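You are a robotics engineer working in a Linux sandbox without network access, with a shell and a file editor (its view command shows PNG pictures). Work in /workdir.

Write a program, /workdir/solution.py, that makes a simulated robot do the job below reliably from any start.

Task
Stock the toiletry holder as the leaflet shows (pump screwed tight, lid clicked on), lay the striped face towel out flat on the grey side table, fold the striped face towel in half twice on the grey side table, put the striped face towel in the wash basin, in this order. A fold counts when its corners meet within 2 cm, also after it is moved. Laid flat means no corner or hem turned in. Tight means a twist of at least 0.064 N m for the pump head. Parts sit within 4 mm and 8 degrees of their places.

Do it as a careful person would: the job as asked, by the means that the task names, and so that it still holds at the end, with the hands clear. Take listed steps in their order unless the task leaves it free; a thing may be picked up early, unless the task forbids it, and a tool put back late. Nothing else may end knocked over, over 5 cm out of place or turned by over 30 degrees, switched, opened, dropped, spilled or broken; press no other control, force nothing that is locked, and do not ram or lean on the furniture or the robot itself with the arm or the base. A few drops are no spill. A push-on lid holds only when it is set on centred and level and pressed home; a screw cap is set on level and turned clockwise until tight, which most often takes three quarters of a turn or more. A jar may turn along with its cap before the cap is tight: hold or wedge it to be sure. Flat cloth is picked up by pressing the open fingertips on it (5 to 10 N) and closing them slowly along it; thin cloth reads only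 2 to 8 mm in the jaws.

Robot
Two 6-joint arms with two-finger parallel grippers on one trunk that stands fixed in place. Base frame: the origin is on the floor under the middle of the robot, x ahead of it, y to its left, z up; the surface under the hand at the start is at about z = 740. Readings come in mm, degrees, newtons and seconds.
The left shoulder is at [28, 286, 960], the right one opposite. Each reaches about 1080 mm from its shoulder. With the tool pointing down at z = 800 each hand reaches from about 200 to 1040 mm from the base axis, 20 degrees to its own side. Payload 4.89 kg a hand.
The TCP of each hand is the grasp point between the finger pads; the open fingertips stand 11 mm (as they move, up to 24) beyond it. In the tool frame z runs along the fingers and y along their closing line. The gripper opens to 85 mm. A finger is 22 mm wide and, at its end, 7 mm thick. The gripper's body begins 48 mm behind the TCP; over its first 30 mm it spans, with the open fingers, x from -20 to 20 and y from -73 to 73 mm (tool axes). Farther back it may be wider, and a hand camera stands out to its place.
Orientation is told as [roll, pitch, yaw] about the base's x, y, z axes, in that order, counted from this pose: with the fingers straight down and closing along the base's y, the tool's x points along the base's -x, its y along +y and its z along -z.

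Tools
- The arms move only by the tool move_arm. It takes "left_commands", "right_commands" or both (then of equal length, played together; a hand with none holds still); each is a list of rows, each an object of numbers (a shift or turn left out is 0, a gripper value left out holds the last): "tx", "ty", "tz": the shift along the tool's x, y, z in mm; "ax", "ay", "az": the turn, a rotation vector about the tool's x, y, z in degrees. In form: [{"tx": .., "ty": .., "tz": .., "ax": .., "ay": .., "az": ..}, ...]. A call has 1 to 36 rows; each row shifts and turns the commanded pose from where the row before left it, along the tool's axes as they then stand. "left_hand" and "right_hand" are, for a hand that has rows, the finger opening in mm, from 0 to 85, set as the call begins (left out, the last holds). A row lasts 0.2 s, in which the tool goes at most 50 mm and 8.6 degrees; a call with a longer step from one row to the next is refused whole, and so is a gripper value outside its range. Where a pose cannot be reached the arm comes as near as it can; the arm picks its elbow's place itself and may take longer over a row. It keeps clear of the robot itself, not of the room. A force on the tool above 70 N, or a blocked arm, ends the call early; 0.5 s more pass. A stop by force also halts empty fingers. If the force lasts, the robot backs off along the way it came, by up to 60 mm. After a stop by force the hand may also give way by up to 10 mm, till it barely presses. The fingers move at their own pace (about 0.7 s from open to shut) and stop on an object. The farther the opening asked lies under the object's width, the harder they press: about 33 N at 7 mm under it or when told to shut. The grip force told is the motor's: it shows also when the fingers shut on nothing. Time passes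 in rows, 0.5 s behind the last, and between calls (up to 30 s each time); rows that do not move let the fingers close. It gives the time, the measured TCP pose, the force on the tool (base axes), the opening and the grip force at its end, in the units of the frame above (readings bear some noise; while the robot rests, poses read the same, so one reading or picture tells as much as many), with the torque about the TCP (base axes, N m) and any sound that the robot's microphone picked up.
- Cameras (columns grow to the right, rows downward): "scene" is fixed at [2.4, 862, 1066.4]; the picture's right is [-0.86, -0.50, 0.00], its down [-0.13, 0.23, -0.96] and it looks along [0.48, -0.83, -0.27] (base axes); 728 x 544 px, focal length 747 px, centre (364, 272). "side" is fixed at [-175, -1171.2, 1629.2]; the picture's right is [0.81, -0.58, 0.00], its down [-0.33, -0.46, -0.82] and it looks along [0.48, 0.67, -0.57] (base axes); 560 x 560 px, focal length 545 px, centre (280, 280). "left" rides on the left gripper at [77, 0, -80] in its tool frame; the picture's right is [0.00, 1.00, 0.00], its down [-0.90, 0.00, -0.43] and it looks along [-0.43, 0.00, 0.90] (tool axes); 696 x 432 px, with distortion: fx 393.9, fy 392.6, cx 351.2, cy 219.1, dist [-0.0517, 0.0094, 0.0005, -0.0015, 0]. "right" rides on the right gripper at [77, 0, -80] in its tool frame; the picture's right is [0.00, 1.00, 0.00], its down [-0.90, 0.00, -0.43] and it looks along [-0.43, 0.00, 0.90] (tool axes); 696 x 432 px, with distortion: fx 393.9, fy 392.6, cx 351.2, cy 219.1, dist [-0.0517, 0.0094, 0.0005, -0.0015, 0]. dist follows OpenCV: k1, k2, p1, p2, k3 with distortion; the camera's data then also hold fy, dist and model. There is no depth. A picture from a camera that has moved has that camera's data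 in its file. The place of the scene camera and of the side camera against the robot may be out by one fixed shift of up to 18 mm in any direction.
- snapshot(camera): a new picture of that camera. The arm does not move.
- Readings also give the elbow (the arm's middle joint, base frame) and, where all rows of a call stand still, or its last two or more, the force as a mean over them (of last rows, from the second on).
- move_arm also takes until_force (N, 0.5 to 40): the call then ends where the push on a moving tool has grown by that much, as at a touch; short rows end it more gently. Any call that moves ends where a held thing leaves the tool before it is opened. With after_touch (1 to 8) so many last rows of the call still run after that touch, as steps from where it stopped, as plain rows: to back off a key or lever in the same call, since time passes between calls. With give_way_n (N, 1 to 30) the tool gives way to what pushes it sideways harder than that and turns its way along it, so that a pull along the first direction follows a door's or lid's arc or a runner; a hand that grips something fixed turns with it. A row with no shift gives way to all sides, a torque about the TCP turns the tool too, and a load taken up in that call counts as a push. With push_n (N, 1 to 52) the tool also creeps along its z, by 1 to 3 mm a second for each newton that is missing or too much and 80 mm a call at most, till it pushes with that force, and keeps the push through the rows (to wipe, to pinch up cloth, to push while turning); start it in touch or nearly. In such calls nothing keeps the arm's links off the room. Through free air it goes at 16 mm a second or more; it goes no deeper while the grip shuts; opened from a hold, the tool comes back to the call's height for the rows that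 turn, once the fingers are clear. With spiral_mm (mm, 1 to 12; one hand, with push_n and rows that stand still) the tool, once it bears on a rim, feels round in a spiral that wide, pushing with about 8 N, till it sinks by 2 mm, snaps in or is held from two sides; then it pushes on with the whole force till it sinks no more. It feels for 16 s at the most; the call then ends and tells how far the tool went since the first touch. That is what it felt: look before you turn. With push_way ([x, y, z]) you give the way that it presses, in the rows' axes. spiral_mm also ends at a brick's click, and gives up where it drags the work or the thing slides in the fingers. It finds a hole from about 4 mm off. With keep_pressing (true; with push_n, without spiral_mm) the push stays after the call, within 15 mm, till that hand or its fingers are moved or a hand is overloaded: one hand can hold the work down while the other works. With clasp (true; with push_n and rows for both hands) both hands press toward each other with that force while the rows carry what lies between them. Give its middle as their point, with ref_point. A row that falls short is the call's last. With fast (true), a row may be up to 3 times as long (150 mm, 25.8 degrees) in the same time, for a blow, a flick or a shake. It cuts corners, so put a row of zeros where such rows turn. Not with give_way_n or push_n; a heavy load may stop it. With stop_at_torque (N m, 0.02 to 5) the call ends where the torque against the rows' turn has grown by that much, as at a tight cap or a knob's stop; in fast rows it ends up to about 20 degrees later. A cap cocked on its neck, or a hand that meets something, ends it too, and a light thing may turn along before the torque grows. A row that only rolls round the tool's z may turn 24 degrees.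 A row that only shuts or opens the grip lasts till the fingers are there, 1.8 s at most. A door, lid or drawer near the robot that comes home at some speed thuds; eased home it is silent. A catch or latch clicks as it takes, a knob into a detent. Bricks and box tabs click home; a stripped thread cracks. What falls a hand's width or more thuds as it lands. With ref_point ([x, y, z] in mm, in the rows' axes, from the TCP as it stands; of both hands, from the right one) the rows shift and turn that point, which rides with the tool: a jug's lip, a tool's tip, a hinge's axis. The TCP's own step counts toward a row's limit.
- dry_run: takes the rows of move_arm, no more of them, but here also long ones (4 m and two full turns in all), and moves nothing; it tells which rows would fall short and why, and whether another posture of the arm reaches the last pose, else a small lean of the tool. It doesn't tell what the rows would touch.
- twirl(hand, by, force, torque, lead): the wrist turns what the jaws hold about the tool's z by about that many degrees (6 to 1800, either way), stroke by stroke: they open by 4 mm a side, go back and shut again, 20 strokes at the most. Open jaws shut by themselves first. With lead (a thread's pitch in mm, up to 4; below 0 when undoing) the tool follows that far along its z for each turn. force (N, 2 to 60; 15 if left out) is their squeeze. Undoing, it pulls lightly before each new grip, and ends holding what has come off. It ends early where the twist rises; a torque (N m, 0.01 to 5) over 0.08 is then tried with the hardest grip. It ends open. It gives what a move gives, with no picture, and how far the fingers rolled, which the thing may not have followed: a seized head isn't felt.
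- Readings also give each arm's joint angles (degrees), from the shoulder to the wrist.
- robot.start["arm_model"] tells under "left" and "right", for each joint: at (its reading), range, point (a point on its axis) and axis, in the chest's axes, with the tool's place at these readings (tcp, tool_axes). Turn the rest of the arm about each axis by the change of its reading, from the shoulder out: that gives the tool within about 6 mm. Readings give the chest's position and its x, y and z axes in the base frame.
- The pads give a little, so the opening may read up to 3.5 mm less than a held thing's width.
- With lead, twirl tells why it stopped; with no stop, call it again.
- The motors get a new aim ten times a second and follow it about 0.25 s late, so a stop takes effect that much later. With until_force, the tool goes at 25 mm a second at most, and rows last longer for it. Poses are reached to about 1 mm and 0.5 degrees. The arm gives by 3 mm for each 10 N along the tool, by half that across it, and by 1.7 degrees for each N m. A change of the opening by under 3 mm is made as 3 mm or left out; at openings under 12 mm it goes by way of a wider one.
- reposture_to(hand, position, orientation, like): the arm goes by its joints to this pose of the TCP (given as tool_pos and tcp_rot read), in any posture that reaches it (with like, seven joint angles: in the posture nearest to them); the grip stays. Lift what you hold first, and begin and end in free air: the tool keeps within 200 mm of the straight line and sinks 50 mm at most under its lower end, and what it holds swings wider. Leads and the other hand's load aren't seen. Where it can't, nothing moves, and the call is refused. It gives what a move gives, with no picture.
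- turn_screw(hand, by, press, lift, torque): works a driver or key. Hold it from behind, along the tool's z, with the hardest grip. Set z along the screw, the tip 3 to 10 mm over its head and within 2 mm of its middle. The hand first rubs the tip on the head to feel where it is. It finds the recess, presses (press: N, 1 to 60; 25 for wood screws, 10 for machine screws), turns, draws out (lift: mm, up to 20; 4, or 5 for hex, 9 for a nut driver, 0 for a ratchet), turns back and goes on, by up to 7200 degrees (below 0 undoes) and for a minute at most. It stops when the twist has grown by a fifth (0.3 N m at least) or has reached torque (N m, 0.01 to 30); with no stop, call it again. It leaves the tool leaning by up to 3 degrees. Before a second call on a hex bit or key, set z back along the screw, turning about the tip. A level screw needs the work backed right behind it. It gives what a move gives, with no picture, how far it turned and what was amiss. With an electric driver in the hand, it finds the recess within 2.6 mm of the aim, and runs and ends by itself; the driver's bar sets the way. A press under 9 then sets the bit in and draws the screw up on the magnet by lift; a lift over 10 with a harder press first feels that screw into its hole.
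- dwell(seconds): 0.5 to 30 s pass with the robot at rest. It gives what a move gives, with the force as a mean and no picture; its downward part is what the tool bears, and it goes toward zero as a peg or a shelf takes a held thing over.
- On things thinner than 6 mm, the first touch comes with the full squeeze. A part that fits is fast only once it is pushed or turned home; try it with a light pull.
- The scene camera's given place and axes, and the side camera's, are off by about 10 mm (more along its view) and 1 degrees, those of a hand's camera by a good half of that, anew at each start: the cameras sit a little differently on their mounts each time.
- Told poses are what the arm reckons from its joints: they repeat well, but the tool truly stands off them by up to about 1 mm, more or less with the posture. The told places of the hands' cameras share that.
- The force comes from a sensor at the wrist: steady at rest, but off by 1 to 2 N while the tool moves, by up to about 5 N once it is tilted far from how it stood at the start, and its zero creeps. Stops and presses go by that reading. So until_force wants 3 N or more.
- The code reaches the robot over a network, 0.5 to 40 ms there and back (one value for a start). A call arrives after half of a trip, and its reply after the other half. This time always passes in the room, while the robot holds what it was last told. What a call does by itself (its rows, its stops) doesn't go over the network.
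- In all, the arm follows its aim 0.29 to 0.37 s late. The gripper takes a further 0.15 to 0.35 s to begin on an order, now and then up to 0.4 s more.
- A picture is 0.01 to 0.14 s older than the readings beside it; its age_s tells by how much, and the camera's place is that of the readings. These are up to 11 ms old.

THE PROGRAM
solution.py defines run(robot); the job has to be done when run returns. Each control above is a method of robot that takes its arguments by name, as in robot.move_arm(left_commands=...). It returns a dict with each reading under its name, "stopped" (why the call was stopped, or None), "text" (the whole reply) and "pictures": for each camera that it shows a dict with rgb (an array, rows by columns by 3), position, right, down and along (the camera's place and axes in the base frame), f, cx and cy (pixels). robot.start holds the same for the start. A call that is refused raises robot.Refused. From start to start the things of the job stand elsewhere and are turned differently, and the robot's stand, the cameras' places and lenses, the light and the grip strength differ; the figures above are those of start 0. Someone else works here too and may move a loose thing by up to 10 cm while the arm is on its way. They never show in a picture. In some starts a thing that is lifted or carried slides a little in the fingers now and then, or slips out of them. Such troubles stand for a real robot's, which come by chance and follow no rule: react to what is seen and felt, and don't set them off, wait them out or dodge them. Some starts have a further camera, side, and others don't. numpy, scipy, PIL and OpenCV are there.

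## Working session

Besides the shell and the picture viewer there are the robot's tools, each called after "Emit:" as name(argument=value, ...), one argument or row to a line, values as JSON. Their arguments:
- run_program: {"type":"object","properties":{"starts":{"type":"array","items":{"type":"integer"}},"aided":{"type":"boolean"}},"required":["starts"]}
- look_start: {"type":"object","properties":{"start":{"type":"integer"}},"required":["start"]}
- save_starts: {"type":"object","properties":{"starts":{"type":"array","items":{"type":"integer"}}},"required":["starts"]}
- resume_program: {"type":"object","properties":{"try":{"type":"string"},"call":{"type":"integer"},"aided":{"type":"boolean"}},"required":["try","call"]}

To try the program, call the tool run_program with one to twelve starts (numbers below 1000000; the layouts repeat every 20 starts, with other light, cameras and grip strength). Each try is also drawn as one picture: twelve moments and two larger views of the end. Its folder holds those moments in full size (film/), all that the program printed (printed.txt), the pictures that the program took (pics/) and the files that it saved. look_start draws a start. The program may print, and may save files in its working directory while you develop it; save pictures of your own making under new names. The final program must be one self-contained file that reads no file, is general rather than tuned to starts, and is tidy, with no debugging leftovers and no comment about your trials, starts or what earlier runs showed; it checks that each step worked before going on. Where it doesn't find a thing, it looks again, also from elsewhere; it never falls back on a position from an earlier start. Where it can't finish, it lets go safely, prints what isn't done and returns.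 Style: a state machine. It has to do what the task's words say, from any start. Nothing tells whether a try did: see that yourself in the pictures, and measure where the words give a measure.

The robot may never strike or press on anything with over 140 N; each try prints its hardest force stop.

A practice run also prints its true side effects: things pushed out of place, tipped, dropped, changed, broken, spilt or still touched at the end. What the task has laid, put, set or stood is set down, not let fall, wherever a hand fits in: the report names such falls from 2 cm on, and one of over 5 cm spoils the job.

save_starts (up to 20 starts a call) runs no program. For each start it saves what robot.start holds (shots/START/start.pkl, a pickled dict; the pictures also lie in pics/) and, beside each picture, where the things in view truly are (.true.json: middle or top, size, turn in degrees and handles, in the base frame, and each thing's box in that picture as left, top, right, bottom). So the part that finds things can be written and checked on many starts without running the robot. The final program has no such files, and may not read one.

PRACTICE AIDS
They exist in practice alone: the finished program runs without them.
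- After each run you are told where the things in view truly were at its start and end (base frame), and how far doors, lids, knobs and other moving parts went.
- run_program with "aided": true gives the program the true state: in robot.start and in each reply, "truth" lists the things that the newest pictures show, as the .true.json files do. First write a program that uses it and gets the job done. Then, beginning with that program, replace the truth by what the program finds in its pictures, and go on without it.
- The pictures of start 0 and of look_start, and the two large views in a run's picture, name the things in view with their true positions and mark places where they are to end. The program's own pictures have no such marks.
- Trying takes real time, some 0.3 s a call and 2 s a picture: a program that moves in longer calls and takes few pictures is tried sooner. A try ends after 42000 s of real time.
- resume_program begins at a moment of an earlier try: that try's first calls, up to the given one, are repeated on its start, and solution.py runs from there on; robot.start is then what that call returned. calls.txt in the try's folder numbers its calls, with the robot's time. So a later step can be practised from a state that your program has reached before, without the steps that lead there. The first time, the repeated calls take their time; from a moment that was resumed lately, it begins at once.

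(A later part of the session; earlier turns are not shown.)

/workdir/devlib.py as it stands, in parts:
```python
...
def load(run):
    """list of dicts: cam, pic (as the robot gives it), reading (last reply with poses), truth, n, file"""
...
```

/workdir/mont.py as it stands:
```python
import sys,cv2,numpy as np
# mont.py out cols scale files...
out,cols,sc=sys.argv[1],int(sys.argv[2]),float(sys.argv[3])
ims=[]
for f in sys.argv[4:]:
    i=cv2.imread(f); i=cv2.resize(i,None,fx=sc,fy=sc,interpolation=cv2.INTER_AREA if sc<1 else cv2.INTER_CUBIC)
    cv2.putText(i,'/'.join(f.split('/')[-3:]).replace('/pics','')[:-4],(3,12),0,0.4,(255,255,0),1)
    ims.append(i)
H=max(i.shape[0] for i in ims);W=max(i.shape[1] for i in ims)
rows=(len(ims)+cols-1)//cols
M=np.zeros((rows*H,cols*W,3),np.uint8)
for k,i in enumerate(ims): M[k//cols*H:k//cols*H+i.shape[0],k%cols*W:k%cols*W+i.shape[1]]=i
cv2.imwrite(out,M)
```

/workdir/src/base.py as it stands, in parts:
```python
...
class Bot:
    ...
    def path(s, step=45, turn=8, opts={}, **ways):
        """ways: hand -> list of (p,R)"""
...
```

```bash
cd /workdir; cat prog/20_vision.py prog/30_table.py
```

```text
# ---------------------------------------------------------------------------------------------
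# Pictures, and fitting shapes to their edges
# ---------------------------------------------------------------------------------------------

OUT_OF_SIGHT = -1.0  # in place of the share of a thing's edges that were found


class View:
    """A hand camera's picture. `mount` is the camera's true pose, in its told axes, from the TCP."""

    def __init__(self, picture, tool, opening, mount=None):
        self.rgb = np.ascontiguousarray(picture['rgb'], np.uint8)
        self.focal = vec(picture['f'], picture.get('fy', picture['f']))
        self.centre = vec(picture['cx'], picture['cy'])
        self.lens = np.array(picture.get('dist', np.zeros(5)), float)
        self.told = frame(np.transpose([picture[k] for k in ('right', 'down', 'along')]), place_of(tool))
        self.mount = shift(carry(inverse(self.told), picture['position'])) if mount is None else mount
        self.tool, self.opening = tool, opening
        self.size = vec(*self.rgb.shape[1::-1])

    @property
    def pose(self):
        return self.told @ self.mount

    @property
    def eye(self):
        return place_of(self.pose)

    def project(self, points):
        local = carry(inverse(self.pose), points)
        x, y = (np.clip(local[..., k] / np.maximum(local[..., 2], 1), -1.5, 1.5) for k in (0, 1))
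        k1, k2, p1, p2, k3 = self.lens
        r2 = x * x + y * y
        gain = 1 + r2 * (k1 + r2 * (k2 + r2 * k3))
        return self.centre + self.focal * np.stack([x * gain + 2 * p1 * x * y + p2 * (r2 + 2 * x * x),
                                                    y * gain + 2 * p2 * x * y + p1 * (r2 + 2 * y * y)], -1)

    def rays(self, pixels):
        """Directions of sight in the camera's axes."""
        matrix = np.array([[self.focal[0], 0, self.centre[0]], [0, self.focal[1], self.centre[1]], Z])
        flat = cv2.undistortPoints(np.asarray(pixels, float).reshape(-1, 1, 2), matrix, self.lens)[:, 0]
        return np.column_stack([flat, np.ones(len(flat))])

    def on_level(self, pixels, height):
        rays = self.rays(pixels) @ self.pose[:3, :3].T
        return self.eye + rays * (height - self.eye[2]) / np.minimum(rays[:, 2:], -1e-3)

    def clear(self):
        """The pixels that the camera's own fingers and the picture's border leave free."""
        mask = np.zeros(self.rgb.shape[:2], np.uint8)
        mask[3:-3, 3:-3] = 1
        signs = np.array(list(itertools.product((-1, 1), repeat=3)))
        for prism in hand_shape(self.opening, camera=False).prisms[2:]:
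            corners = self.project(carry(self.tool, prism[:3] + signs * (prism[3:6] + 1.0)))
            cv2.fillConvexPoly(mask, cv2.convexHull(corners.round().astype(np.int32)), 0)
        return mask

    def slopes(self):
        image = cv2.GaussianBlur(self.rgb.astype(np.float32), (0, 0), 0.6)
        return [cv2.Scharr(image, cv2.CV_32F, *order, scale=1 / 32) for order in ((1, 0), (0, 1))]

    @staticmethod
    def read(image, pixels):
        """The image's values at any array of pixels; zero outside."""
        flat = pixels.reshape(-1, 2).astype(np.float32)
        grid = np.vstack([flat, np.zeros((256 - len(flat) % 256, 2), np.float32)]).reshape(-1, 256, 2)
        values = cv2.remap(image, grid, None, cv2.INTER_LINEAR)
        return values.reshape(-1, *image.shape[2:])[:len(flat)].reshape(pixels.shape[:-1] + image.shape[2:])

    def edges_near(self, pixels, normals, span):
        """Offsets and strengths (0 to 1) of the edges that cross each pixel's normal."""
        offsets = np.arange(-span - 1, span + 1.5)
        line = pixels[:, None] + offsets[:, None] * normals[:, None]
        gx, gy = (self.read(slope, line) for slope in self.slopes)
        nx, ny = normals[:, 0, None, None], normals[:, 1, None, None]
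        across, along = norm(gx * nx + gy * ny), norm(gy * nx - gx * ny)
        before, peak, after = across[:, :-2], across[:, 1:-1], across[:, 2:]
        contrast = np.maximum(peak - 1.5 * along[:, 1:-1], 0) * (peak > before) * (peak >= after)
        between = 0.5 * (after - before) / np.maximum(2 * peak - before - after, 1e-3)
        return offsets[1:-1] + np.clip(between, -0.5, 0.5), contrast ** 2 / (contrast ** 2 + 8.0 ** 2)


def calibrate(views):
    """Finds the camera's true mount: the rays to a feature seen in two pictures have to meet."""
    sift = cv2.SIFT_create(1500, contrastThreshold=0.02)
    features = []
    for view in views:
        grey = cv2.cvtColor(view.rgb, cv2.COLOR_RGB2GRAY)
        points, marks = sift.detectAndCompute(grey, cv2.erode(view.clear, np.ones((15, 15))))
        features.append((view.rays(np.array([p.pt for p in points]) - 0.25), marks))
    matches = [(i, j, *features[i][0][best.queryIdx], *features[j][0][best.trainIdx])
               for i, j in itertools.combinations(range(len(views)), 2)
               for best, second in cv2.BFMatcher().knnMatch(features[i][1], features[j][1], k=2)
               if best.distance < 0.7 * second.distance]
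    matches = np.array(matches)
    told = np.array([view.told for view in views])

    def mount(values):
        return shift(values[3:]) @ turn(values[:3])

    def misses(values):
        first, second = ((told @ mount(values))[matches[:, k].astype(int)] for k in (0, 1))
        a = np.einsum('nij,nj->ni', first[:, :3, :3], matches[:, 2:5])
        b = np.einsum('nij,nj->ni', second[:, :3, :3], matches[:, 5:8])
        base = second[:, :3, 3] - first[:, :3, 3]
        spread = np.hypot(norm(np.cross(a, base)), norm(np.cross(b, base))) + 1e-9
        return views[0].focal[0] * np.sum(np.cross(a, b) * base, 1) / spread

    values = vec(0, 0, 0, *place_of(views[0].mount))
    for scale in (8, 3, 1, 0.5):
        values = least_squares(misses, values, loss='cauchy', f_scale=scale).x
    return mount(values)


def share_of(result):
    return result[1]


def edge_samples(shape, pose, view, bodies, span):
    """For the shape's visible edges: how they move in the picture with its pose, and the edges found."""
    points, along = shape.outline(carry(inverse(pose), view.eye))
    points, along = carry(pose, points), along @ pose[:3, :3].T
    seen = View.read(view.clear, view.project(points)) > 0
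    seen[seen] = ~bodies.hide(points[seen], view.eye)
    points, along = points[seen], along[seen]
    pixels = view.project(points)
    tangents = unit(view.project(points + along) - pixels)
    normals = np.column_stack([-tangents[:, 1], tangents[:, 0]])
    moves = np.column_stack([np.sum((view.project(points + axis) - pixels) * normals, 1) for axis in (X, Y, Z)])
    turns = np.radians(np.cross(points - carry(pose, shape.middle), moves))
    return (np.hstack([turns, moves]), *view.edges_near(pixels, normals, span))


def fit(shape, pose, views, others=(), spans=(8, 4, 2), give=(20, 20, 20, 30, 30, 30), axes=np.eye(3)):
    """Moves a shape onto the pictures' edges; returns its pose and the share of its edges found.

    `give` is how far it is expected to turn about and shift along `axes`.
    """
    both = np.kron(np.eye(2), axes)
    stiffness = both @ np.diag(4.0 / np.square(give)) @ both.T
    moved, share = np.zeros(6), 0.0
    for span in spans:
        bodies = Bodies([(shape, pose), *others])
        samples = [edge_samples(shape, pose, view, bodies, span) for view in views]
        effect, offsets, strengths = (np.vstack(rows) for rows in zip(*samples))
        if len(effect) < 15:
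            return pose, OUT_OF_SIGHT
        step = np.zeros(6)
        for blur in np.geomspace(span / 2, max(span / 5, 0.6), 10):
            votes = strengths * np.exp(-0.5 * ((offsets - (effect @ step)[:, None]) / blur) ** 2)
            total = votes.sum(1) + 0.2
            weight = votes.sum(1) / total / blur ** 2
            pull = (votes * offsets).sum(1) / total / blur ** 2
            step = np.linalg.solve(effect.T @ (weight[:, None] * effect) + stiffness,
                                   effect.T @ pull - stiffness @ moved)
        share = votes.max(1).mean()
        moved += step
        pose = shift(step[3:]) @ turn(step[:3], carry(pose, shape.middle)) @ pose
    return pose, share


# ---------------------------------------------------------------------------------------------
# The table seen from above
# ---------------------------------------------------------------------------------------------

TABLE_SIZE = vec(690, 990)
LEAFLET_WIDTH = 420.0

GREY = [((0, 0, 25), (180, 80, 255))]
DULL = [((0, 0, 0), (180, 100, 200))]
PINK = [((150, 35, 70), (180, 170, 255)), ((0, 35, 70), (8, 170, 255))]
GREEN = [((55, 120, 20), (92, 255, 170))]
YELLOW = [((13, 125, 60), (30, 255, 255))]

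MAP_CELL = 2.5
MAP_POINTS = np.stack(np.meshgrid(np.arange(100, 1150, MAP_CELL), np.arange(-750, 750, MAP_CELL), [0.0],
                                  indexing='ij'), -1)[:, :, 0].astype(np.float32)


def map_of(views, height, feature, points=MAP_POINTS):
    """The mean of a feature of the pictures over a level plane; NaN where no picture shows it."""
    total, count = 0.0, 0.0
    for view in views:
        pixels = view.project(points + height * Z).astype(np.float32)
        seen = cv2.remap(view.clear, pixels, None, cv2.INTER_NEAREST)
        total += seen * cv2.remap(feature(view).astype(np.float32), pixels, None, cv2.INTER_LINEAR)
        count += seen
    return np.where(count > 0, total / np.maximum(count, 1), np.nan).astype(np.float32)


def brightness(view):
    return 4 * np.log(view.rgb.max(2) + 10.0)


def coloured(ranges):
    return lambda view: colour_mask(view, ranges)


def within(pose, half_sizes):
    """The cells of the map that lie in a rectangle."""
    return np.all(np.abs(carry(inverse(pose), MAP_POINTS)[..., :2]) < half_sizes, -1)


def match_outline(plan, points, normals, yaws, allowed, height):
    """The pose at which the map is most often higher inside an outline than outside, and how often."""
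    rows, columns = np.nonzero(allowed)
    margin = 260
    padded = np.pad(plan, margin, constant_values=np.nan)

    def window(offset):
        i, j = np.round(offset[:2] / MAP_CELL).astype(int) + margin
        return padded[rows.min() + i:rows.max() + i + 1, columns.min() + j:columns.max() + j + 1]

    best = (None, 0.0)
    for yaw in yaws:
        inner, outer = (carry(turn(yaw * Z), points + side * normals) for side in (-3.5, 3.5))
        score = sum(np.nan_to_num(np.clip(window(a) - window(b), -1, 1)) for a, b in zip(inner, outer))
        score = cv2.GaussianBlur(score, (3, 3), 0)[rows - rows.min(), columns - columns.min()] / len(points)
        k = score.argmax()
        if score[k] > best[1]:
            best = (shift(MAP_POINTS[rows[k], columns[k]] + height * Z) @ turn(yaw * Z), score[k])
    return best


def find_table(views):
    plan = map_of(views, TABLE_TOP, coloured(GREY))
    return match_outline(plan, *ring(*TABLE_SIZE / 2, 0, 12), [0], within(shift((630, 0, 0)), (250, 300)), TABLE_TOP)


def board_guesses(views, table):
    """Likely poses of the dark board, the best first."""
    plan = -map_of(views, BOARD_TOP, brightness)
    plan[~(map_of(views, BOARD_TOP, coloured(DULL)) > 0.7) | ~within(table, TABLE_SIZE / 2 + 10)] = np.nan
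    allowed = within(table @ shift((-70, 300, 0)), (135, 130))
    for _ in range(5):
        pose, _ = match_outline(plan, *ring(160, 120, 0, 20), range(-30, 31, 2), allowed, BOARD_TOP)
        if pose is None:
            return
        yield fit(SHAPES['board'], pose, views, spans=(5, 3), give=(0.02, 0.02, 1, 3, 3, 0.1))[0]
        allowed &= ~within(pose, (12, 12))


def find_board(views, table, others):
    """The poses of the board and of the pump's stand, which is part of it."""
    for board in board_guesses(views, table):
        stand, share = fit(SHAPES['stand'], board @ shift((-20, 6, 0)), views, others,
                           give=(0.05, 0.05, 0.1, 10, 10, 0.5))
        if share > 0.35:
            return board, stand
    return None


def find_basin(views, table):
    plan = map_of(views, TABLE_TOP + 50, coloured(PINK))
    pose, _ = match_outline(plan, *ring(160, 105, 30, 20), range(-39, 40, 3),
                            within(table @ shift((-50, -320, 0)), (250, 200)), TABLE_TOP)
    if pose is None:
        return None, 0.0
    return max((fit(SHAPES['basin'], pose @ shift((x, y, 0)), views, spans=(10, 5, 3, 2),
                    give=(0.02, 0.02, 10, 30, 30, 0.2)) for x in (-12, 0, 12) for y in (-24, -12, 0, 12)),
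               key=share_of)


def find_leaflet(views, table):
    """The leaflet's pose, at the middle of its foot. It stands on the table and leans back."""
    plan = map_of(views, TABLE_TOP, brightness)
    half = LEAFLET_WIDTH / 2
    points = [(0, y, 0) for y in np.arange(-half + 5, half, 10)] + [(x, y, 0) for x in (8, 16, 24) for y in (-half, half)]
    normals = [-X if x == 0 else np.sign(y) * Y for x, y, _ in points]
    foot, _ = match_outline(plan, np.array(points), np.array(normals), range(-20, 21),
                            within(table @ shift((120, 0, 0)), (200, 140)), TABLE_TOP)
    return foot @ turn(18 * Y)


def find_heap(views, table, ranges):
    """The middle and the radius of the largest heap of cloth of a colour on the table."""
    mask = (map_of(views, TABLE_TOP + 15, coloured(ranges)) > 0.6) & within(table, TABLE_SIZE / 2 - 10)
    count, labels, stats, _ = cv2.connectedComponentsWithStats(cv2.erode(mask.astype(np.uint8), np.ones((5, 5))))
    if count < 2 or stats[1:, cv2.CC_STAT_AREA].max() < 600:
        return None
    points = MAP_POINTS[labels == 1 + stats[1:, cv2.CC_STAT_AREA].argmax()]
    (x, y), radius = cv2.minEnclosingCircle(np.ascontiguousarray(points[:, :2]))
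    return vec(x, y, TABLE_TOP), radius


def surroundings(table, board, heaps):
    """Rough shapes of what stands around the parts: both tables, the board, heaps of cloth."""
    placed = [(Shape(block(*TABLE_SIZE, -60, 0), block(1400, 600, -60, 44, y=TABLE_SIZE[1] / 2 + 325)), table),
              (SHAPES['board'], board)]
    for middle, radius, height in heaps:
        placed.append((Shape(drum(1.5 * radius, 0, 35, soft=15), drum(radius, 0, height, soft=30)), shift(middle)))
    return placed
```

```bash
cd /workdir; R=runs/017_start3/pics; python mont.py v/a.png 2 1.2 $R/043_left.png $R/044_right.png $R/047_left.png $R/048_right.png $R/064_left.png $R/065_right.png
```

```text
(no output)
```

View /workdir/v/a.png

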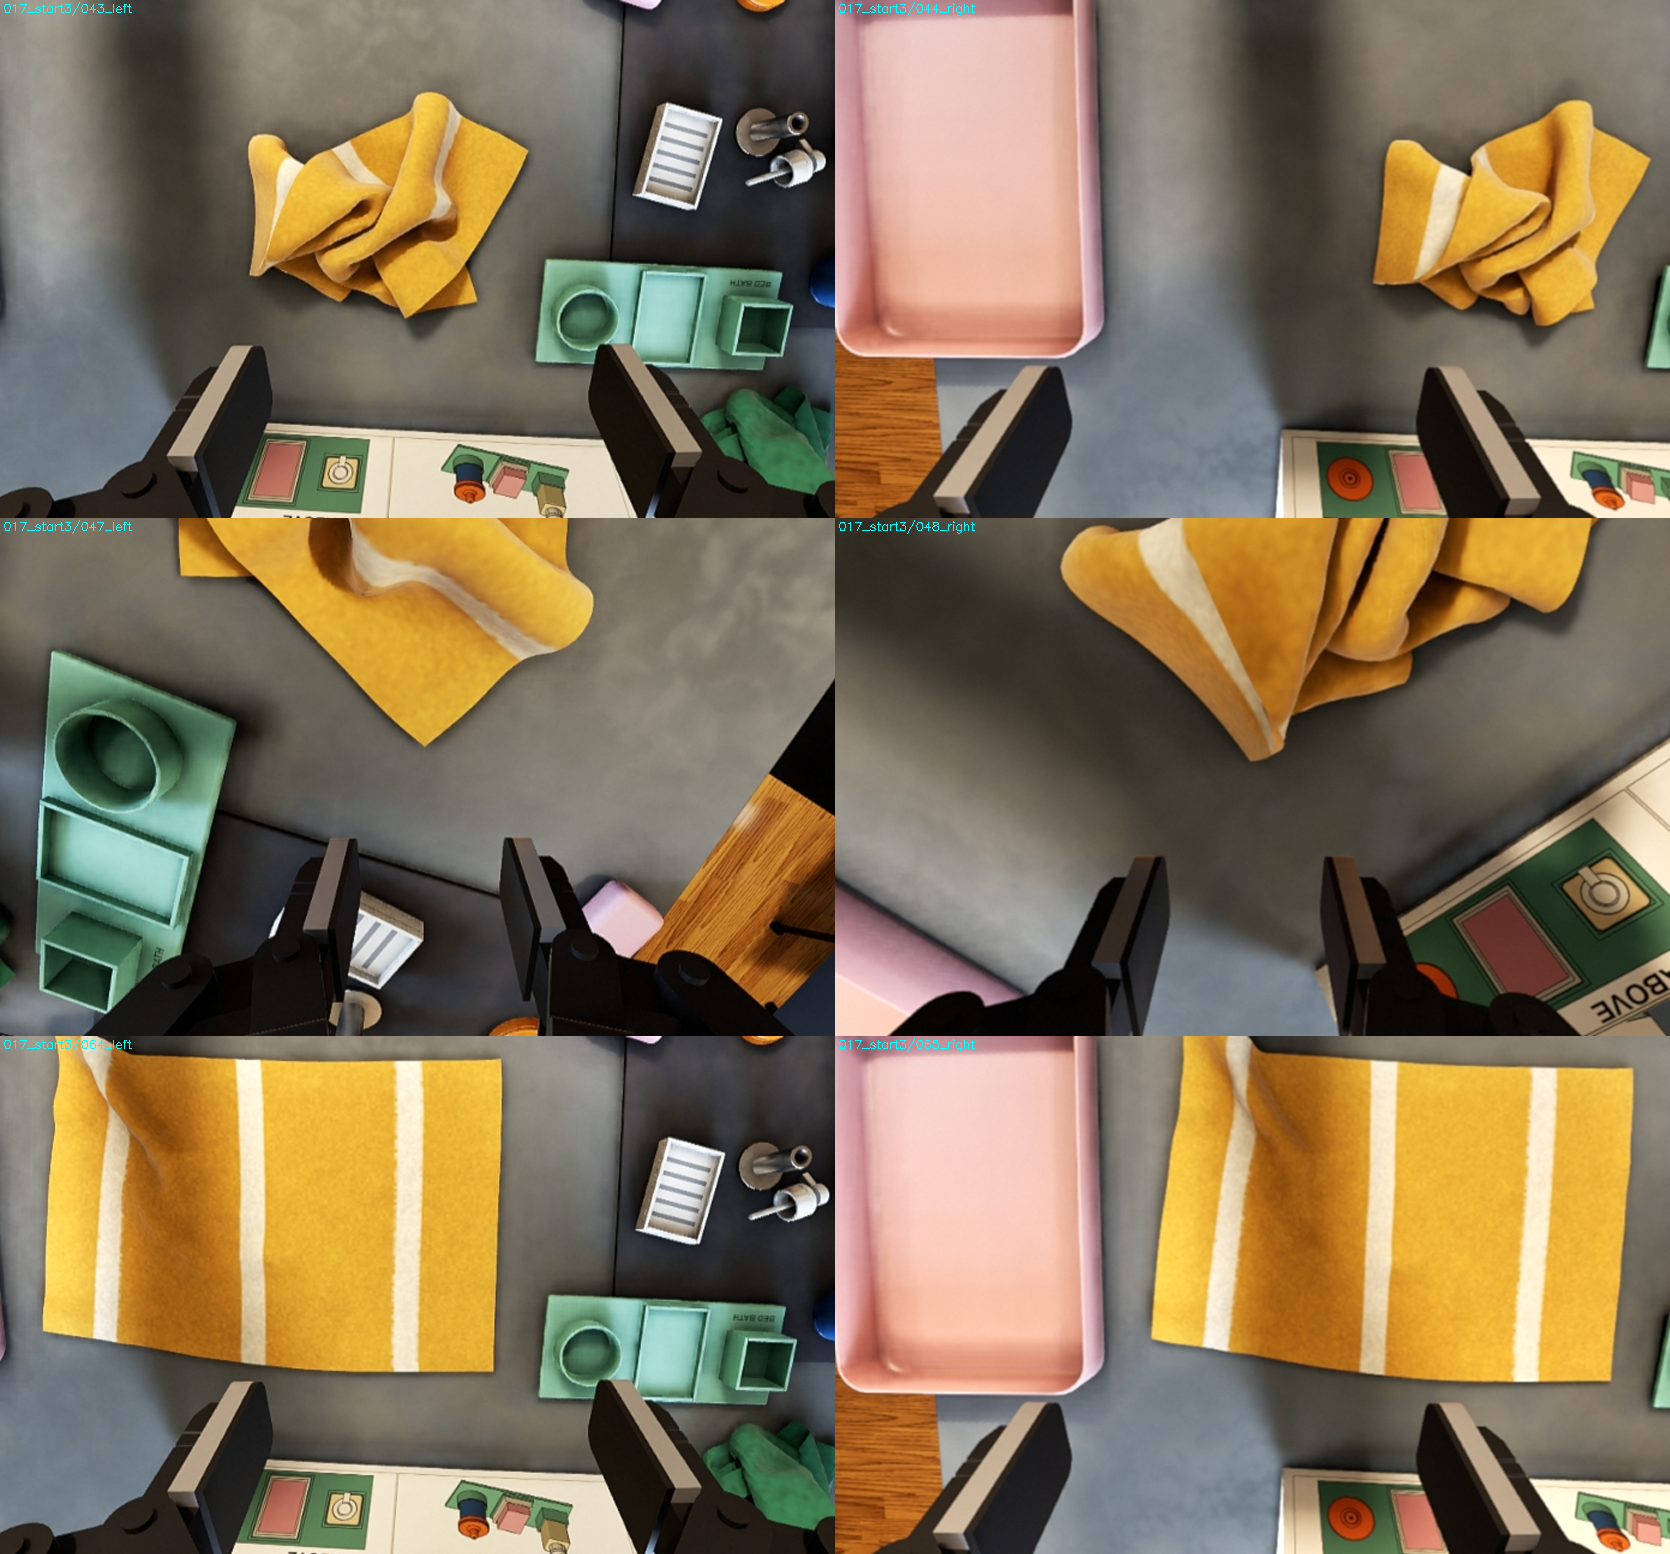

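```bash
cd /workdir; cat devlib.py; cat > tc.py <<'E'
import sys,devlib,numpy as np
np.set_printoptions(suppress=True,precision=0,linewidth=200)
for run in sys.argv[1:]:
    print('---',run);last=None
    for d in devlib.load(run):
        t=d['truth'].get('striped face towel')
        if not t: continue
        c=np.array(t['own_corners'])
        if last is not None and np.abs(c-last).max()<1.5: continue
        last=c
        print(d['n'],d['cam'][0],' '.join(f'({p[0]:.0f},{p[1]:.0f},{p[2]-740:.0f})' for p in c),t.get('lies_open'),round(t.get('top_z',740)-740))
E
python tc.py 017_start3 017_start14 017_start16 017_start2 017_start5; python - <<'E'
import sys;sys.path.insert(0,'/workdir')
import devlib
print([d['truth'].get('striped face towel') for d in devlib.load('017_start3')][-3])
E
```

```text
import json,glob,cv2,numpy as np
from scipy.spatial.transform import Rotation
np.set_printoptions(suppress=True,precision=2,linewidth=200)
def load(run):
    """list of dicts: cam, pic (as the robot gives it), reading (last reply with poses), truth, n, file"""
    files=sorted(f for f in glob.glob(f'/workdir/runs/{run}/pics/*.png') if '/000_' not in f)
    L=[json.loads(l) for l in open(f'/workdir/runs/{run}/log.jsonl')]
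    snaps=[d for d in L if d['name']=='snapshot']
    files=files[len(files)-len(snaps):] if len(files)>=len(snaps) else files
    out=[];last=None;k=0
    for d in L:
        r=d['reply']
        if 'left_tool_pos' in r: last=r
        if d['name']=='snapshot':
            c=d['args']['camera']; p={a:(np.array(b) if isinstance(b,list) else b) for a,b in r['cams'][c].items()}
            if k>=len(files): break
            p['rgb']=cv2.imread(files[k])[:,:,::-1].copy()
            out.append(dict(cam=c,pic=p,reading=last,truth={t['name']:t for t in r.get('truth',[])},n=d['n'],file=files[k])); k+=1
    return out
--- 017_start3
4 l (642,39,3) (569,-107,2) (618,-165,6) (507,82,6) 0.28 70
52 l (674,51,3) (633,-363,8) (368,-330,9) (397,56,3) 0.95 30
66 l (335,30,12) (343,-322,14) (345,-344,3) (360,66,3) 0.51 31
79 l (328,-326,14) (344,-350,11) (347,-372,3) (306,-285,3) 0.32 39
88 s (378,-444,73) (389,-455,45) (412,-457,7) (382,-413,106) 0.08 253
93 r (477,-439,15) (454,-454,14) (420,-463,7) (505,-411,14) 0.32 38
102 r (476,-351,15) (453,-366,14) (419,-376,7) (504,-323,14) 0.32 38
--- 017_start14
4 l (658,120,3) (591,-39,2) (633,-103,3) (502,137,6) 0.28 68
52 l (718,148,3) (682,-266,3) (418,-228,9) (446,147,3) 0.93 35
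66 l (426,129,7) (393,-219,15) (398,-243,3) (466,162,3) 0.5 33
79 l (382,-265,14) (390,-247,8) (397,-271,3) (419,-297,4) 0.27 41
88 s (463,-481,224) (449,-474,189) (430,-490,64) (462,-443,213) 0.11 240
93 r (683,-494,10) (659,-480,7) (561,-510,36) (723,-452,7) 0.3 42
102 r (685,-407,10) (661,-394,7) (563,-423,36) (725,-365,7) 0.3 42
--- 017_start16
4 l (543,140,3) (479,-20,2) (521,-87,3) (397,157,6) 0.29 68
52 l (567,220,3) (464,-129,3) (275,-177,14) (290,216,8) 0.95 19
66 l (280,213,39) (309,-150,15) (238,-186,6) (271,221,6) 0.44 39
79 l (288,-189,24) (306,-180,14) (235,-217,5) (233,-115,-13) 0.26 48
--- 017_start2
4 l (581,46,3) (495,-81,2) (531,-145,3) (419,98,6) 0.28 65
49 l (581,46,3) (496,-82,2) (534,-143,5) (417,98,5) 0.28 65
65 l (602,165,3) (579,-250,3) (320,-239,15) (325,155,8) 0.96 23
--- 017_start5
4 l (618,129,3) (541,-15,2) (577,-83,3) (463,169,6) 0.28 68
49 l (619,129,3) (542,-15,2) (576,-84,10) (463,171,6) 0.29 67
65 l (678,217,3) (662,-198,4) (396,-196,13) (400,211,8) 1.0 16
{'name': 'striped face towel', 'centre': [553.0, -513.0, 756.0], 'corners': [[420.0, -463.0, 747.0], [437.0, -588.0, 763.0], [635.0, -590.0, 760.0], [659.0, -443.0, 760.0]], 'top_z': 778.0, 'own_corners': [[477.0, -439.0, 755.0], [454.0, -454.0, 754.0], [420.0, -463.0, 747.0], [505.0, -411.0, 754.0]], 'lies_open': 0.32}
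```

```bash
cd /workdir; R=runs/017_start3/pics; python mont.py v/a.png 3 0.85 $R/067_left.png $R/068_right.png $R/081_left.png $R/082_right.png $R/085_left.png $R/096_left.png $R/097_right.png $R/101_right.png $R/107_scene.png $R/113_right.png $R/115_right.png
```

```text
(no output)
```

View /workdir/v/a.png

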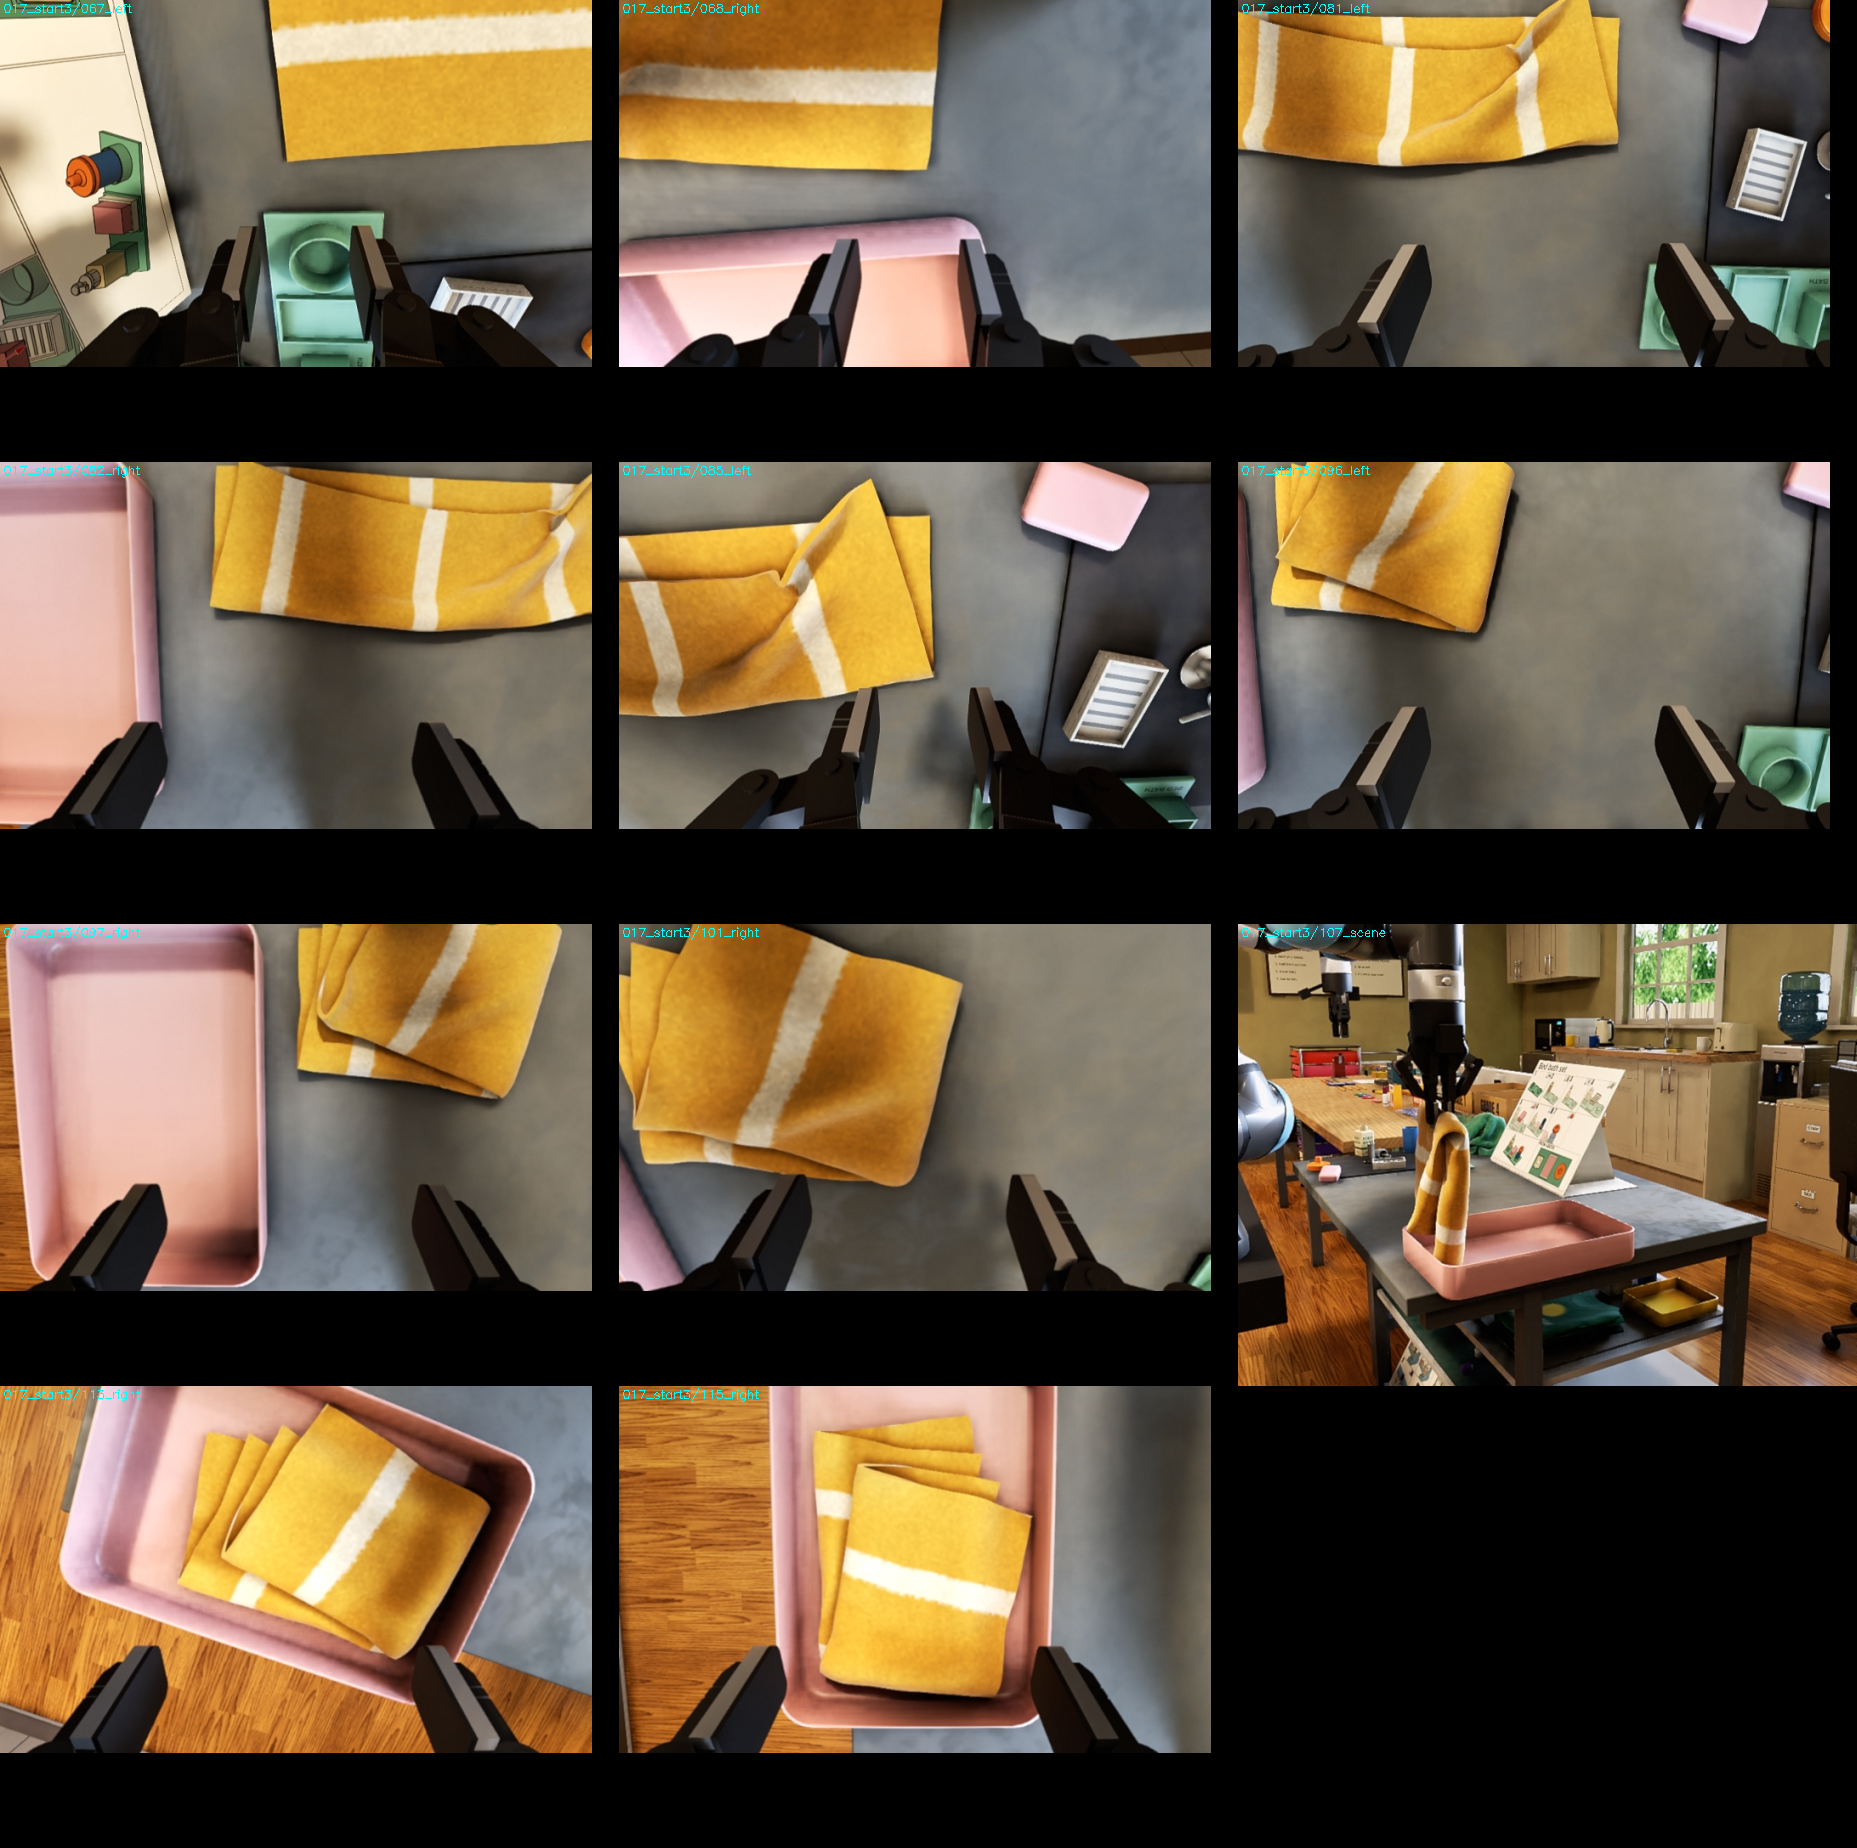

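```bash
cd /workdir; python - <<'E'
import json,numpy as np
np.set_printoptions(suppress=True,precision=1,linewidth=200)
for l in open('runs/017_start3/log.jsonl'):
    d=json.loads(l);r=d['reply']
    if 36<=d['n']<=66:
        t=[t for t in r.get('truth',[]) if t['name']=='striped face towel']
        print(d['n'],d['name'],round(d['dt'],1),r.get('time'),[k for k in d['args'] if 'commands' not in k],r.get('left_tool_pos'),r.get('right_tool_pos'),t[0]['own_corners'] if t else None)
E
cat prog/60_stock.py | sed -n 1,130p
```

```text
36 snapshot 1.3 None ['camera'] None None [[642.0, 39.0, 743.0], [569.0, -107.0, 742.0], [618.0, -165.0, 746.0], [507.0, 82.0, 746.0]]
37 snapshot 1.1 None ['camera'] None None [[642.0, 39.0, 743.0], [569.0, -107.0, 742.0], [618.0, -165.0, 746.0], [507.0, 82.0, 746.0]]
38 move_arm 5.2 57.2 ['fast', 'left_hand', 'right_hand'] [511.1, 69.4, 893.3] [606.0, -154.3, 893.0] [[642.0, 39.0, 743.0], [569.0, -107.0, 742.0], [618.0, -165.0, 746.0], [507.0, 82.0, 746.0]]
39 snapshot 1.9 None ['camera'] None None [[642.0, 39.0, 743.0], [569.0, -107.0, 742.0], [618.0, -165.0, 746.0], [507.0, 82.0, 746.0]]
40 snapshot 1.0 None ['camera'] None None [[642.0, 39.0, 743.0], [569.0, -107.0, 742.0], [618.0, -165.0, 746.0], [507.0, 82.0, 746.0]]
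41 move_arm 7.2 58.9 [] [509.8, 68.9, 766.4] [606.2, -153.1, 766.0] [[642.0, 39.0, 743.0], [569.0, -107.0, 742.0], [618.0, -168.0, 745.0], [507.0, 82.0, 744.0]]
42 move_arm 11.9 60.1 ['push_n'] [509.7, 69.0, 765.4] [606.1, -152.9, 765.6] [[642.0, 39.0, 743.0], [569.0, -107.0, 742.0], [618.0, -166.0, 743.0], [507.0, 82.0, 744.0]]
43 move_arm 72.7 65.7 ['push_n', 'left_hand', 'right_hand'] [510.0, 69.1, 766.9] [606.3, -152.7, 767.5] [[641.0, 40.0, 743.0], [569.0, -106.0, 742.0], [619.0, -166.0, 749.0], [504.0, 85.0, 746.0]]
44 move_arm 33.0 69.0 [] [718.2, -18.6, 1046.7] [718.4, -267.3, 1047.9] [[653.0, -14.0, 755.0], [728.0, -302.0, 808.0], [710.0, -280.0, 1030.0], [709.0, -4.0, 1027.0]]
45 move_arm 47.1 74.2 ['until_force'] [718.3, 43.2, 1049.4] [717.9, -330.1, 1046.5] [[697.0, 36.0, 753.0], [741.0, -351.0, 802.0], [710.0, -343.0, 1029.0], [709.0, 60.0, 1029.0]]
46 move_arm 37.6 78.0 [] [406.8, 42.5, 769.9] [407.7, -324.6, 770.7] [[673.0, 52.0, 743.0], [633.0, -363.0, 748.0], [399.0, -337.0, 753.0], [398.0, 59.0, 750.0]]
47 move_arm 8.9 79.5 ['left_hand', 'right_hand'] [407.8, 42.9, 769.4] [407.7, -324.6, 770.8] [[674.0, 51.0, 743.0], [633.0, -363.0, 748.0], [402.0, -343.0, 758.0], [399.0, 56.0, 743.0]]
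48 move_arm 9.6 81.3 [] [407.2, 42.5, 839.5] [407.3, -324.6, 840.4] [[674.0, 51.0, 743.0], [633.0, -363.0, 748.0], [368.0, -330.0, 749.0], [397.0, 56.0, 743.0]]
49 move_arm 1.8 82.3 [] [407.0, 42.8, 899.6] [407.4, -324.6, 840.3] [[674.0, 51.0, 743.0], [633.0, -363.0, 748.0], [368.0, -330.0, 749.0], [397.0, 56.0, 743.0]]
50 move_arm 1.7 83.3 [] [407.2, 42.7, 899.6] [407.2, -324.7, 900.3] [[674.0, 51.0, 743.0], [633.0, -363.0, 748.0], [368.0, -330.0, 749.0], [397.0, 56.0, 743.0]]
51 move_arm 4.4 86.0 ['fast', 'left_hand', 'right_hand'] [605.4, -12.4, 1058.4] [606.6, -271.1, 1056.7] [[674.0, 51.0, 743.0], [633.0, -363.0, 748.0], [368.0, -330.0, 749.0], [397.0, 56.0, 743.0]]
52 snapshot 1.7 None ['camera'] None None [[674.0, 51.0, 743.0], [633.0, -363.0, 748.0], [368.0, -330.0, 749.0], [397.0, 56.0, 743.0]]
53 snapshot 1.2 None ['camera'] None None [[674.0, 51.0, 743.0], [633.0, -363.0, 748.0], [368.0, -330.0, 749.0], [397.0, 56.0, 743.0]]
54 move_arm 6.5 88.8 ['fast', 'left_hand', 'right_hand'] [662.3, 38.3, 893.3] [625.6, -347.2, 893.8] [[674.0, 51.0, 743.0], [633.0, -363.0, 748.0], [368.0, -330.0, 749.0], [397.0, 56.0, 743.0]]
55 snapshot 1.4 None ['camera'] None None [[674.0, 51.0, 743.0], [633.0, -363.0, 748.0], [368.0, -330.0, 749.0], [397.0, 56.0, 743.0]]
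56 snapshot 1.0 None ['camera'] None None [[674.0, 51.0, 743.0], [633.0, -363.0, 748.0], [368.0, -330.0, 749.0], [397.0, 56.0, 743.0]]
57 move_arm 5.7 90.6 [] [663.6, 37.5, 766.6] [626.0, -347.4, 766.5] [[673.0, 51.0, 743.0], [632.0, -363.0, 747.0], [368.0, -330.0, 749.0], [397.0, 56.0, 743.0]]
58 move_arm 7.4 91.9 ['push_n'] [663.6, 37.6, 765.9] [625.8, -347.4, 766.0] [[673.0, 51.0, 743.0], [632.0, -362.0, 747.0], [368.0, -330.0, 749.0], [397.0, 56.0, 743.0]]
59 move_arm 13.9 93.3 ['push_n', 'left_hand', 'right_hand'] [663.6, 37.5, 767.0] [625.8, -347.2, 767.3] [[665.0, 53.0, 745.0], [624.0, -360.0, 749.0], [377.0, -349.0, 743.0], [412.0, 64.0, 743.0]]
60 move_arm 31.9 96.7 [] [418.5, 39.3, 771.4] [376.6, -317.7, 770.5] [[420.0, 55.0, 750.0], [375.0, -330.0, 754.0], [369.0, -347.0, 743.0], [397.0, 63.0, 743.0]]
61 move_arm 30.3 99.6 ['left_hand', 'right_hand'] [418.4, 39.4, 773.5] [376.6, -317.6, 772.0] [[421.0, 50.0, 761.0], [374.0, -325.0, 749.0], [376.0, -346.0, 743.0], [394.0, 63.0, 743.0]]
62 move_arm 28.8 101.9 [] [383.2, 43.6, 838.4] [341.5, -313.6, 838.5] [[335.0, 30.0, 752.0], [343.0, -322.0, 754.0], [345.0, -344.0, 743.0], [360.0, 66.0, 743.0]]
63 move_arm 2.3 102.9 [] [382.9, 43.5, 899.5] [341.6, -313.6, 838.8] [[335.0, 30.0, 752.0], [343.0, -322.0, 754.0], [345.0, -344.0, 743.0], [360.0, 66.0, 743.0]]
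64 move_arm 2.7 103.9 [] [383.0, 43.4, 899.5] [341.7, -313.8, 900.4] [[335.0, 30.0, 752.0], [343.0, -322.0, 754.0], [345.0, -344.0, 743.0], [360.0, 66.0, 743.0]]
65 move_arm 6.2 106.5 ['fast', 'left_hand', 'right_hand'] [533.4, -12.9, 968.3] [534.2, -273.5, 967.3] [[335.0, 30.0, 752.0], [343.0, -322.0, 754.0], [345.0, -344.0, 743.0], [360.0, 66.0, 743.0]]
66 snapshot 1.8 None ['camera'] None None [[335.0, 30.0, 752.0], [343.0, -322.0, 754.0], [345.0, -344.0, 743.0], [360.0, 66.0, 743.0]]

# ---------------------------------------------------------------------------------------------
# The job, as a state machine: each state does one step and returns the next state
# ---------------------------------------------------------------------------------------------

PARKED = {'left': tool_pose((450, 380, 1080)), 'right': tool_pose((420, -520, 1100))}
ROUND_VIEWS = ((-90, 10), (0, -10), (0, 45), (90, 10))
TIGHT = 0.11  # N m, well over what the task asks


def clicked(sounds):
    return 'snap' in sounds or 'click' in sounds


class Stocking:
    """The states that stock the holder, all with the left hand."""

    def __init__(self, robot):
        self.hands, self.scene = Hands(robot), Scene()
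        self.arm = self.hands.arms['left']
        self.part = self.grasp = self.goal = self.origin = None
        self.holding = self.direct = False
        self.shunned = []

    def move(self, *poses, **options):
        """A move that nothing should stop."""
        stopped = self.hands.go(*poses, **options)
        if stopped:
            raise Setback(f'the hand was stopped: {stopped}')

    def fly(self, opening=85.0, **goals):
        """Moves empty hands between poses high above the things."""
        ways = {hand: self.hands.arms[hand].sweep(self.hands.pose(hand), goal, 4) for hand, goal in goals.items()}
        if self.hands.follow(ways, step=130, twist=24, rest=2, fast=True, opening=opening):
            raise Setback('a hand was stopped on its way')

    def travel(self, goal, opening=None):
        """Brings the left hand, and the part that it holds, over everything in its way."""
        start, bodies = self.hands.pose(), self.scene.bodies(self.holding and self.part)
        points = hand_points(round(max(self.hands.width(), opening or 0) / 5) * 5)
        if self.holding:
            points = np.vstack([points, carry(inverse(self.grasp.tool), SHAPES[self.part].shell(0, 200))])
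        wanted = min(15, *(bodies.gaps(carry(pose, points)).min() - 2 for pose in (start, goal)))
        count = 2 + int(max(norm(place_of(goal) - place_of(start)) / 25, norm(turn_between(start, goal)) / 12))
        for level in [0, *(max(start[2, 3], goal[2, 3]) + np.arange(0, 200, 25))]:
            first, last = (raised(pose, max(level - pose[2, 3], 0)) for pose in (start, goal))
            way = self.arm.sweep(first, last, count)
            if all(bodies.gaps(carry(pose, points)).min() > wanted for pose in way):
                break
        way = [first] * int(first[2, 3] > start[2, 3] + 1) + way[1:-1:2] + [last] + [goal] * int(last[2, 3] > goal[2, 3] + 1)
        pace = {} if self.holding else {'step': 90, 'twist': 22, 'fast': True}
        self.move(*way, rest=2, opening=opening, **pace)
        if not self.hands.arrived(goal):
            raise Setback('the hand fell short of its goal')

    def rise(self, hand='left', height=960.0):
        pose = self.hands.pose(hand)
        if pose[2, 3] < height - 5:
            self.hands.go(raised(pose, height - pose[2, 3]), hand=hand)

    def look_round(self, centre, distance=370, stances=ROUND_VIEWS, hand='left'):
        views = []
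        for yaw, pitch in stances[::-1] if self.hands.wrist(hand) > 0 else stances:
            poses = (viewpoint(centre, distance, yaw * part, pitch * part + 25 * (1 - part)) for part in (1, 0.6, 0.3, 0))
            pose = next((pose for pose in poses if self.hands.arms[hand].strain(pose) < math.inf), None)
            if pose is not None:
                self.fly(**{hand: pose})
                views.append(self.hands.snapshot(hand))
        return views

    def map_table(self):
        scene = self.scene
        self.fly(right=raised(self.hands.pose('right'), 40))
        self.fly(right=PARKED['right'])
        views = self.look_round(vec(540, -20, TABLE_TOP), 480, [(-70, 10), (0, 10), (70, 10)])
        near_views = self.look_round(vec(470, 300, TABLE_TOP), 520, [(0, 25)])
        scene.table, _ = find_table(views + near_views)
        centre = scene.centre()
        near_views += self.look_round(centre)
        views += near_views
        self.hands.calibrate('left', views)
        scene.table, _ = find_table(views)
        scene.poses['leaflet'] = find_leaflet(views, scene.table)
        heaps = [(find_heap(views, scene.table, colour), height) for colour, height in ((GREEN, 112), (YELLOW, 70))]
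        scene.heaps = [(*heap, height) for heap, height in heaps if heap]
        missing = scene.locate(near_views, centre)
        found = find_board(near_views, scene.table, scene.things())
        if found is None:
            raise Setback('the board was not found')
        scene.board, scene.poses['stand'] = found
        note('mapped', len(views), missing)
        return 'survey' if missing else self.choose_step()

    def survey(self):
        """Looks at all the parts; for any that is not to be seen, looks from other places too."""
        self.rise()
        centre = self.scene.centre()
        views = self.look_round(centre)
        self.hands.calibrate('left', views)
        missing = self.scene.locate(views, centre)
        for x, y in ((-220, 380), (-140, 170), (-10, 345), (-200, -100)):
            if missing:
                centre = carry(self.scene.table, (x, y, 15))
                missing = self.scene.search(missing, self.look_round(centre, 330), centre)
        if missing:
            raise Setback('not found: ' + ', '.join(missing))
        self.scene.fastened &= set(self.scene.seated)
        return self.choose_step()

    def choose_step(self):
        """The state for the leaflet's first step that is not done."""
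        for name in SEATS:
            self.part = name
            if name not in self.scene.seated:
                return 'take'
            if SEATS[name].travel and name not in self.scene.fastened:
                return 'screw' if name == 'pump' else 'press'
        return 'map_towel'

    def plan_shift(self, name, useful):
        """Plans to move a part to a handy place on the board; says whether there is a way."""
        bodies, pose = self.scene.bodies(name), self.scene.poses[name]
        picks = picks_of(self.arm, bodies, name, pose, HOLDS[name] + SHIFTING_HOLDS[name], self.shunned)
        picks = list(itertools.islice(picks, 40))
        for place in handy_places(bodies, name, pose, self.scene.board) if picks else ():
            cost, grasp, goal = plan_move(self.arm, bodies, pose, picks, [place])
            if grasp and useful(place):
                self.part, self.grasp, self.goal = name, grasp, goal
                note('shift', name, round(cost, 1), grasp.width, place_of(place), round(heading(place[:3, 2])))
                return True
```

```bash
cd /workdir; python - <<'E'
import devlib,subprocess
fs=[]
for s,n in ((2,65),(5,65),(16,52),(14,52),(0,52),(11,52)):
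    D=[d for d in devlib.load(f'017_start{s}') if d['n']>=n][:2]
    fs+=[d['file'] for d in D]
subprocess.run(['python','mont.py','v/a.png','4','0.68',*fs])
E
```

```text
(no output)
```

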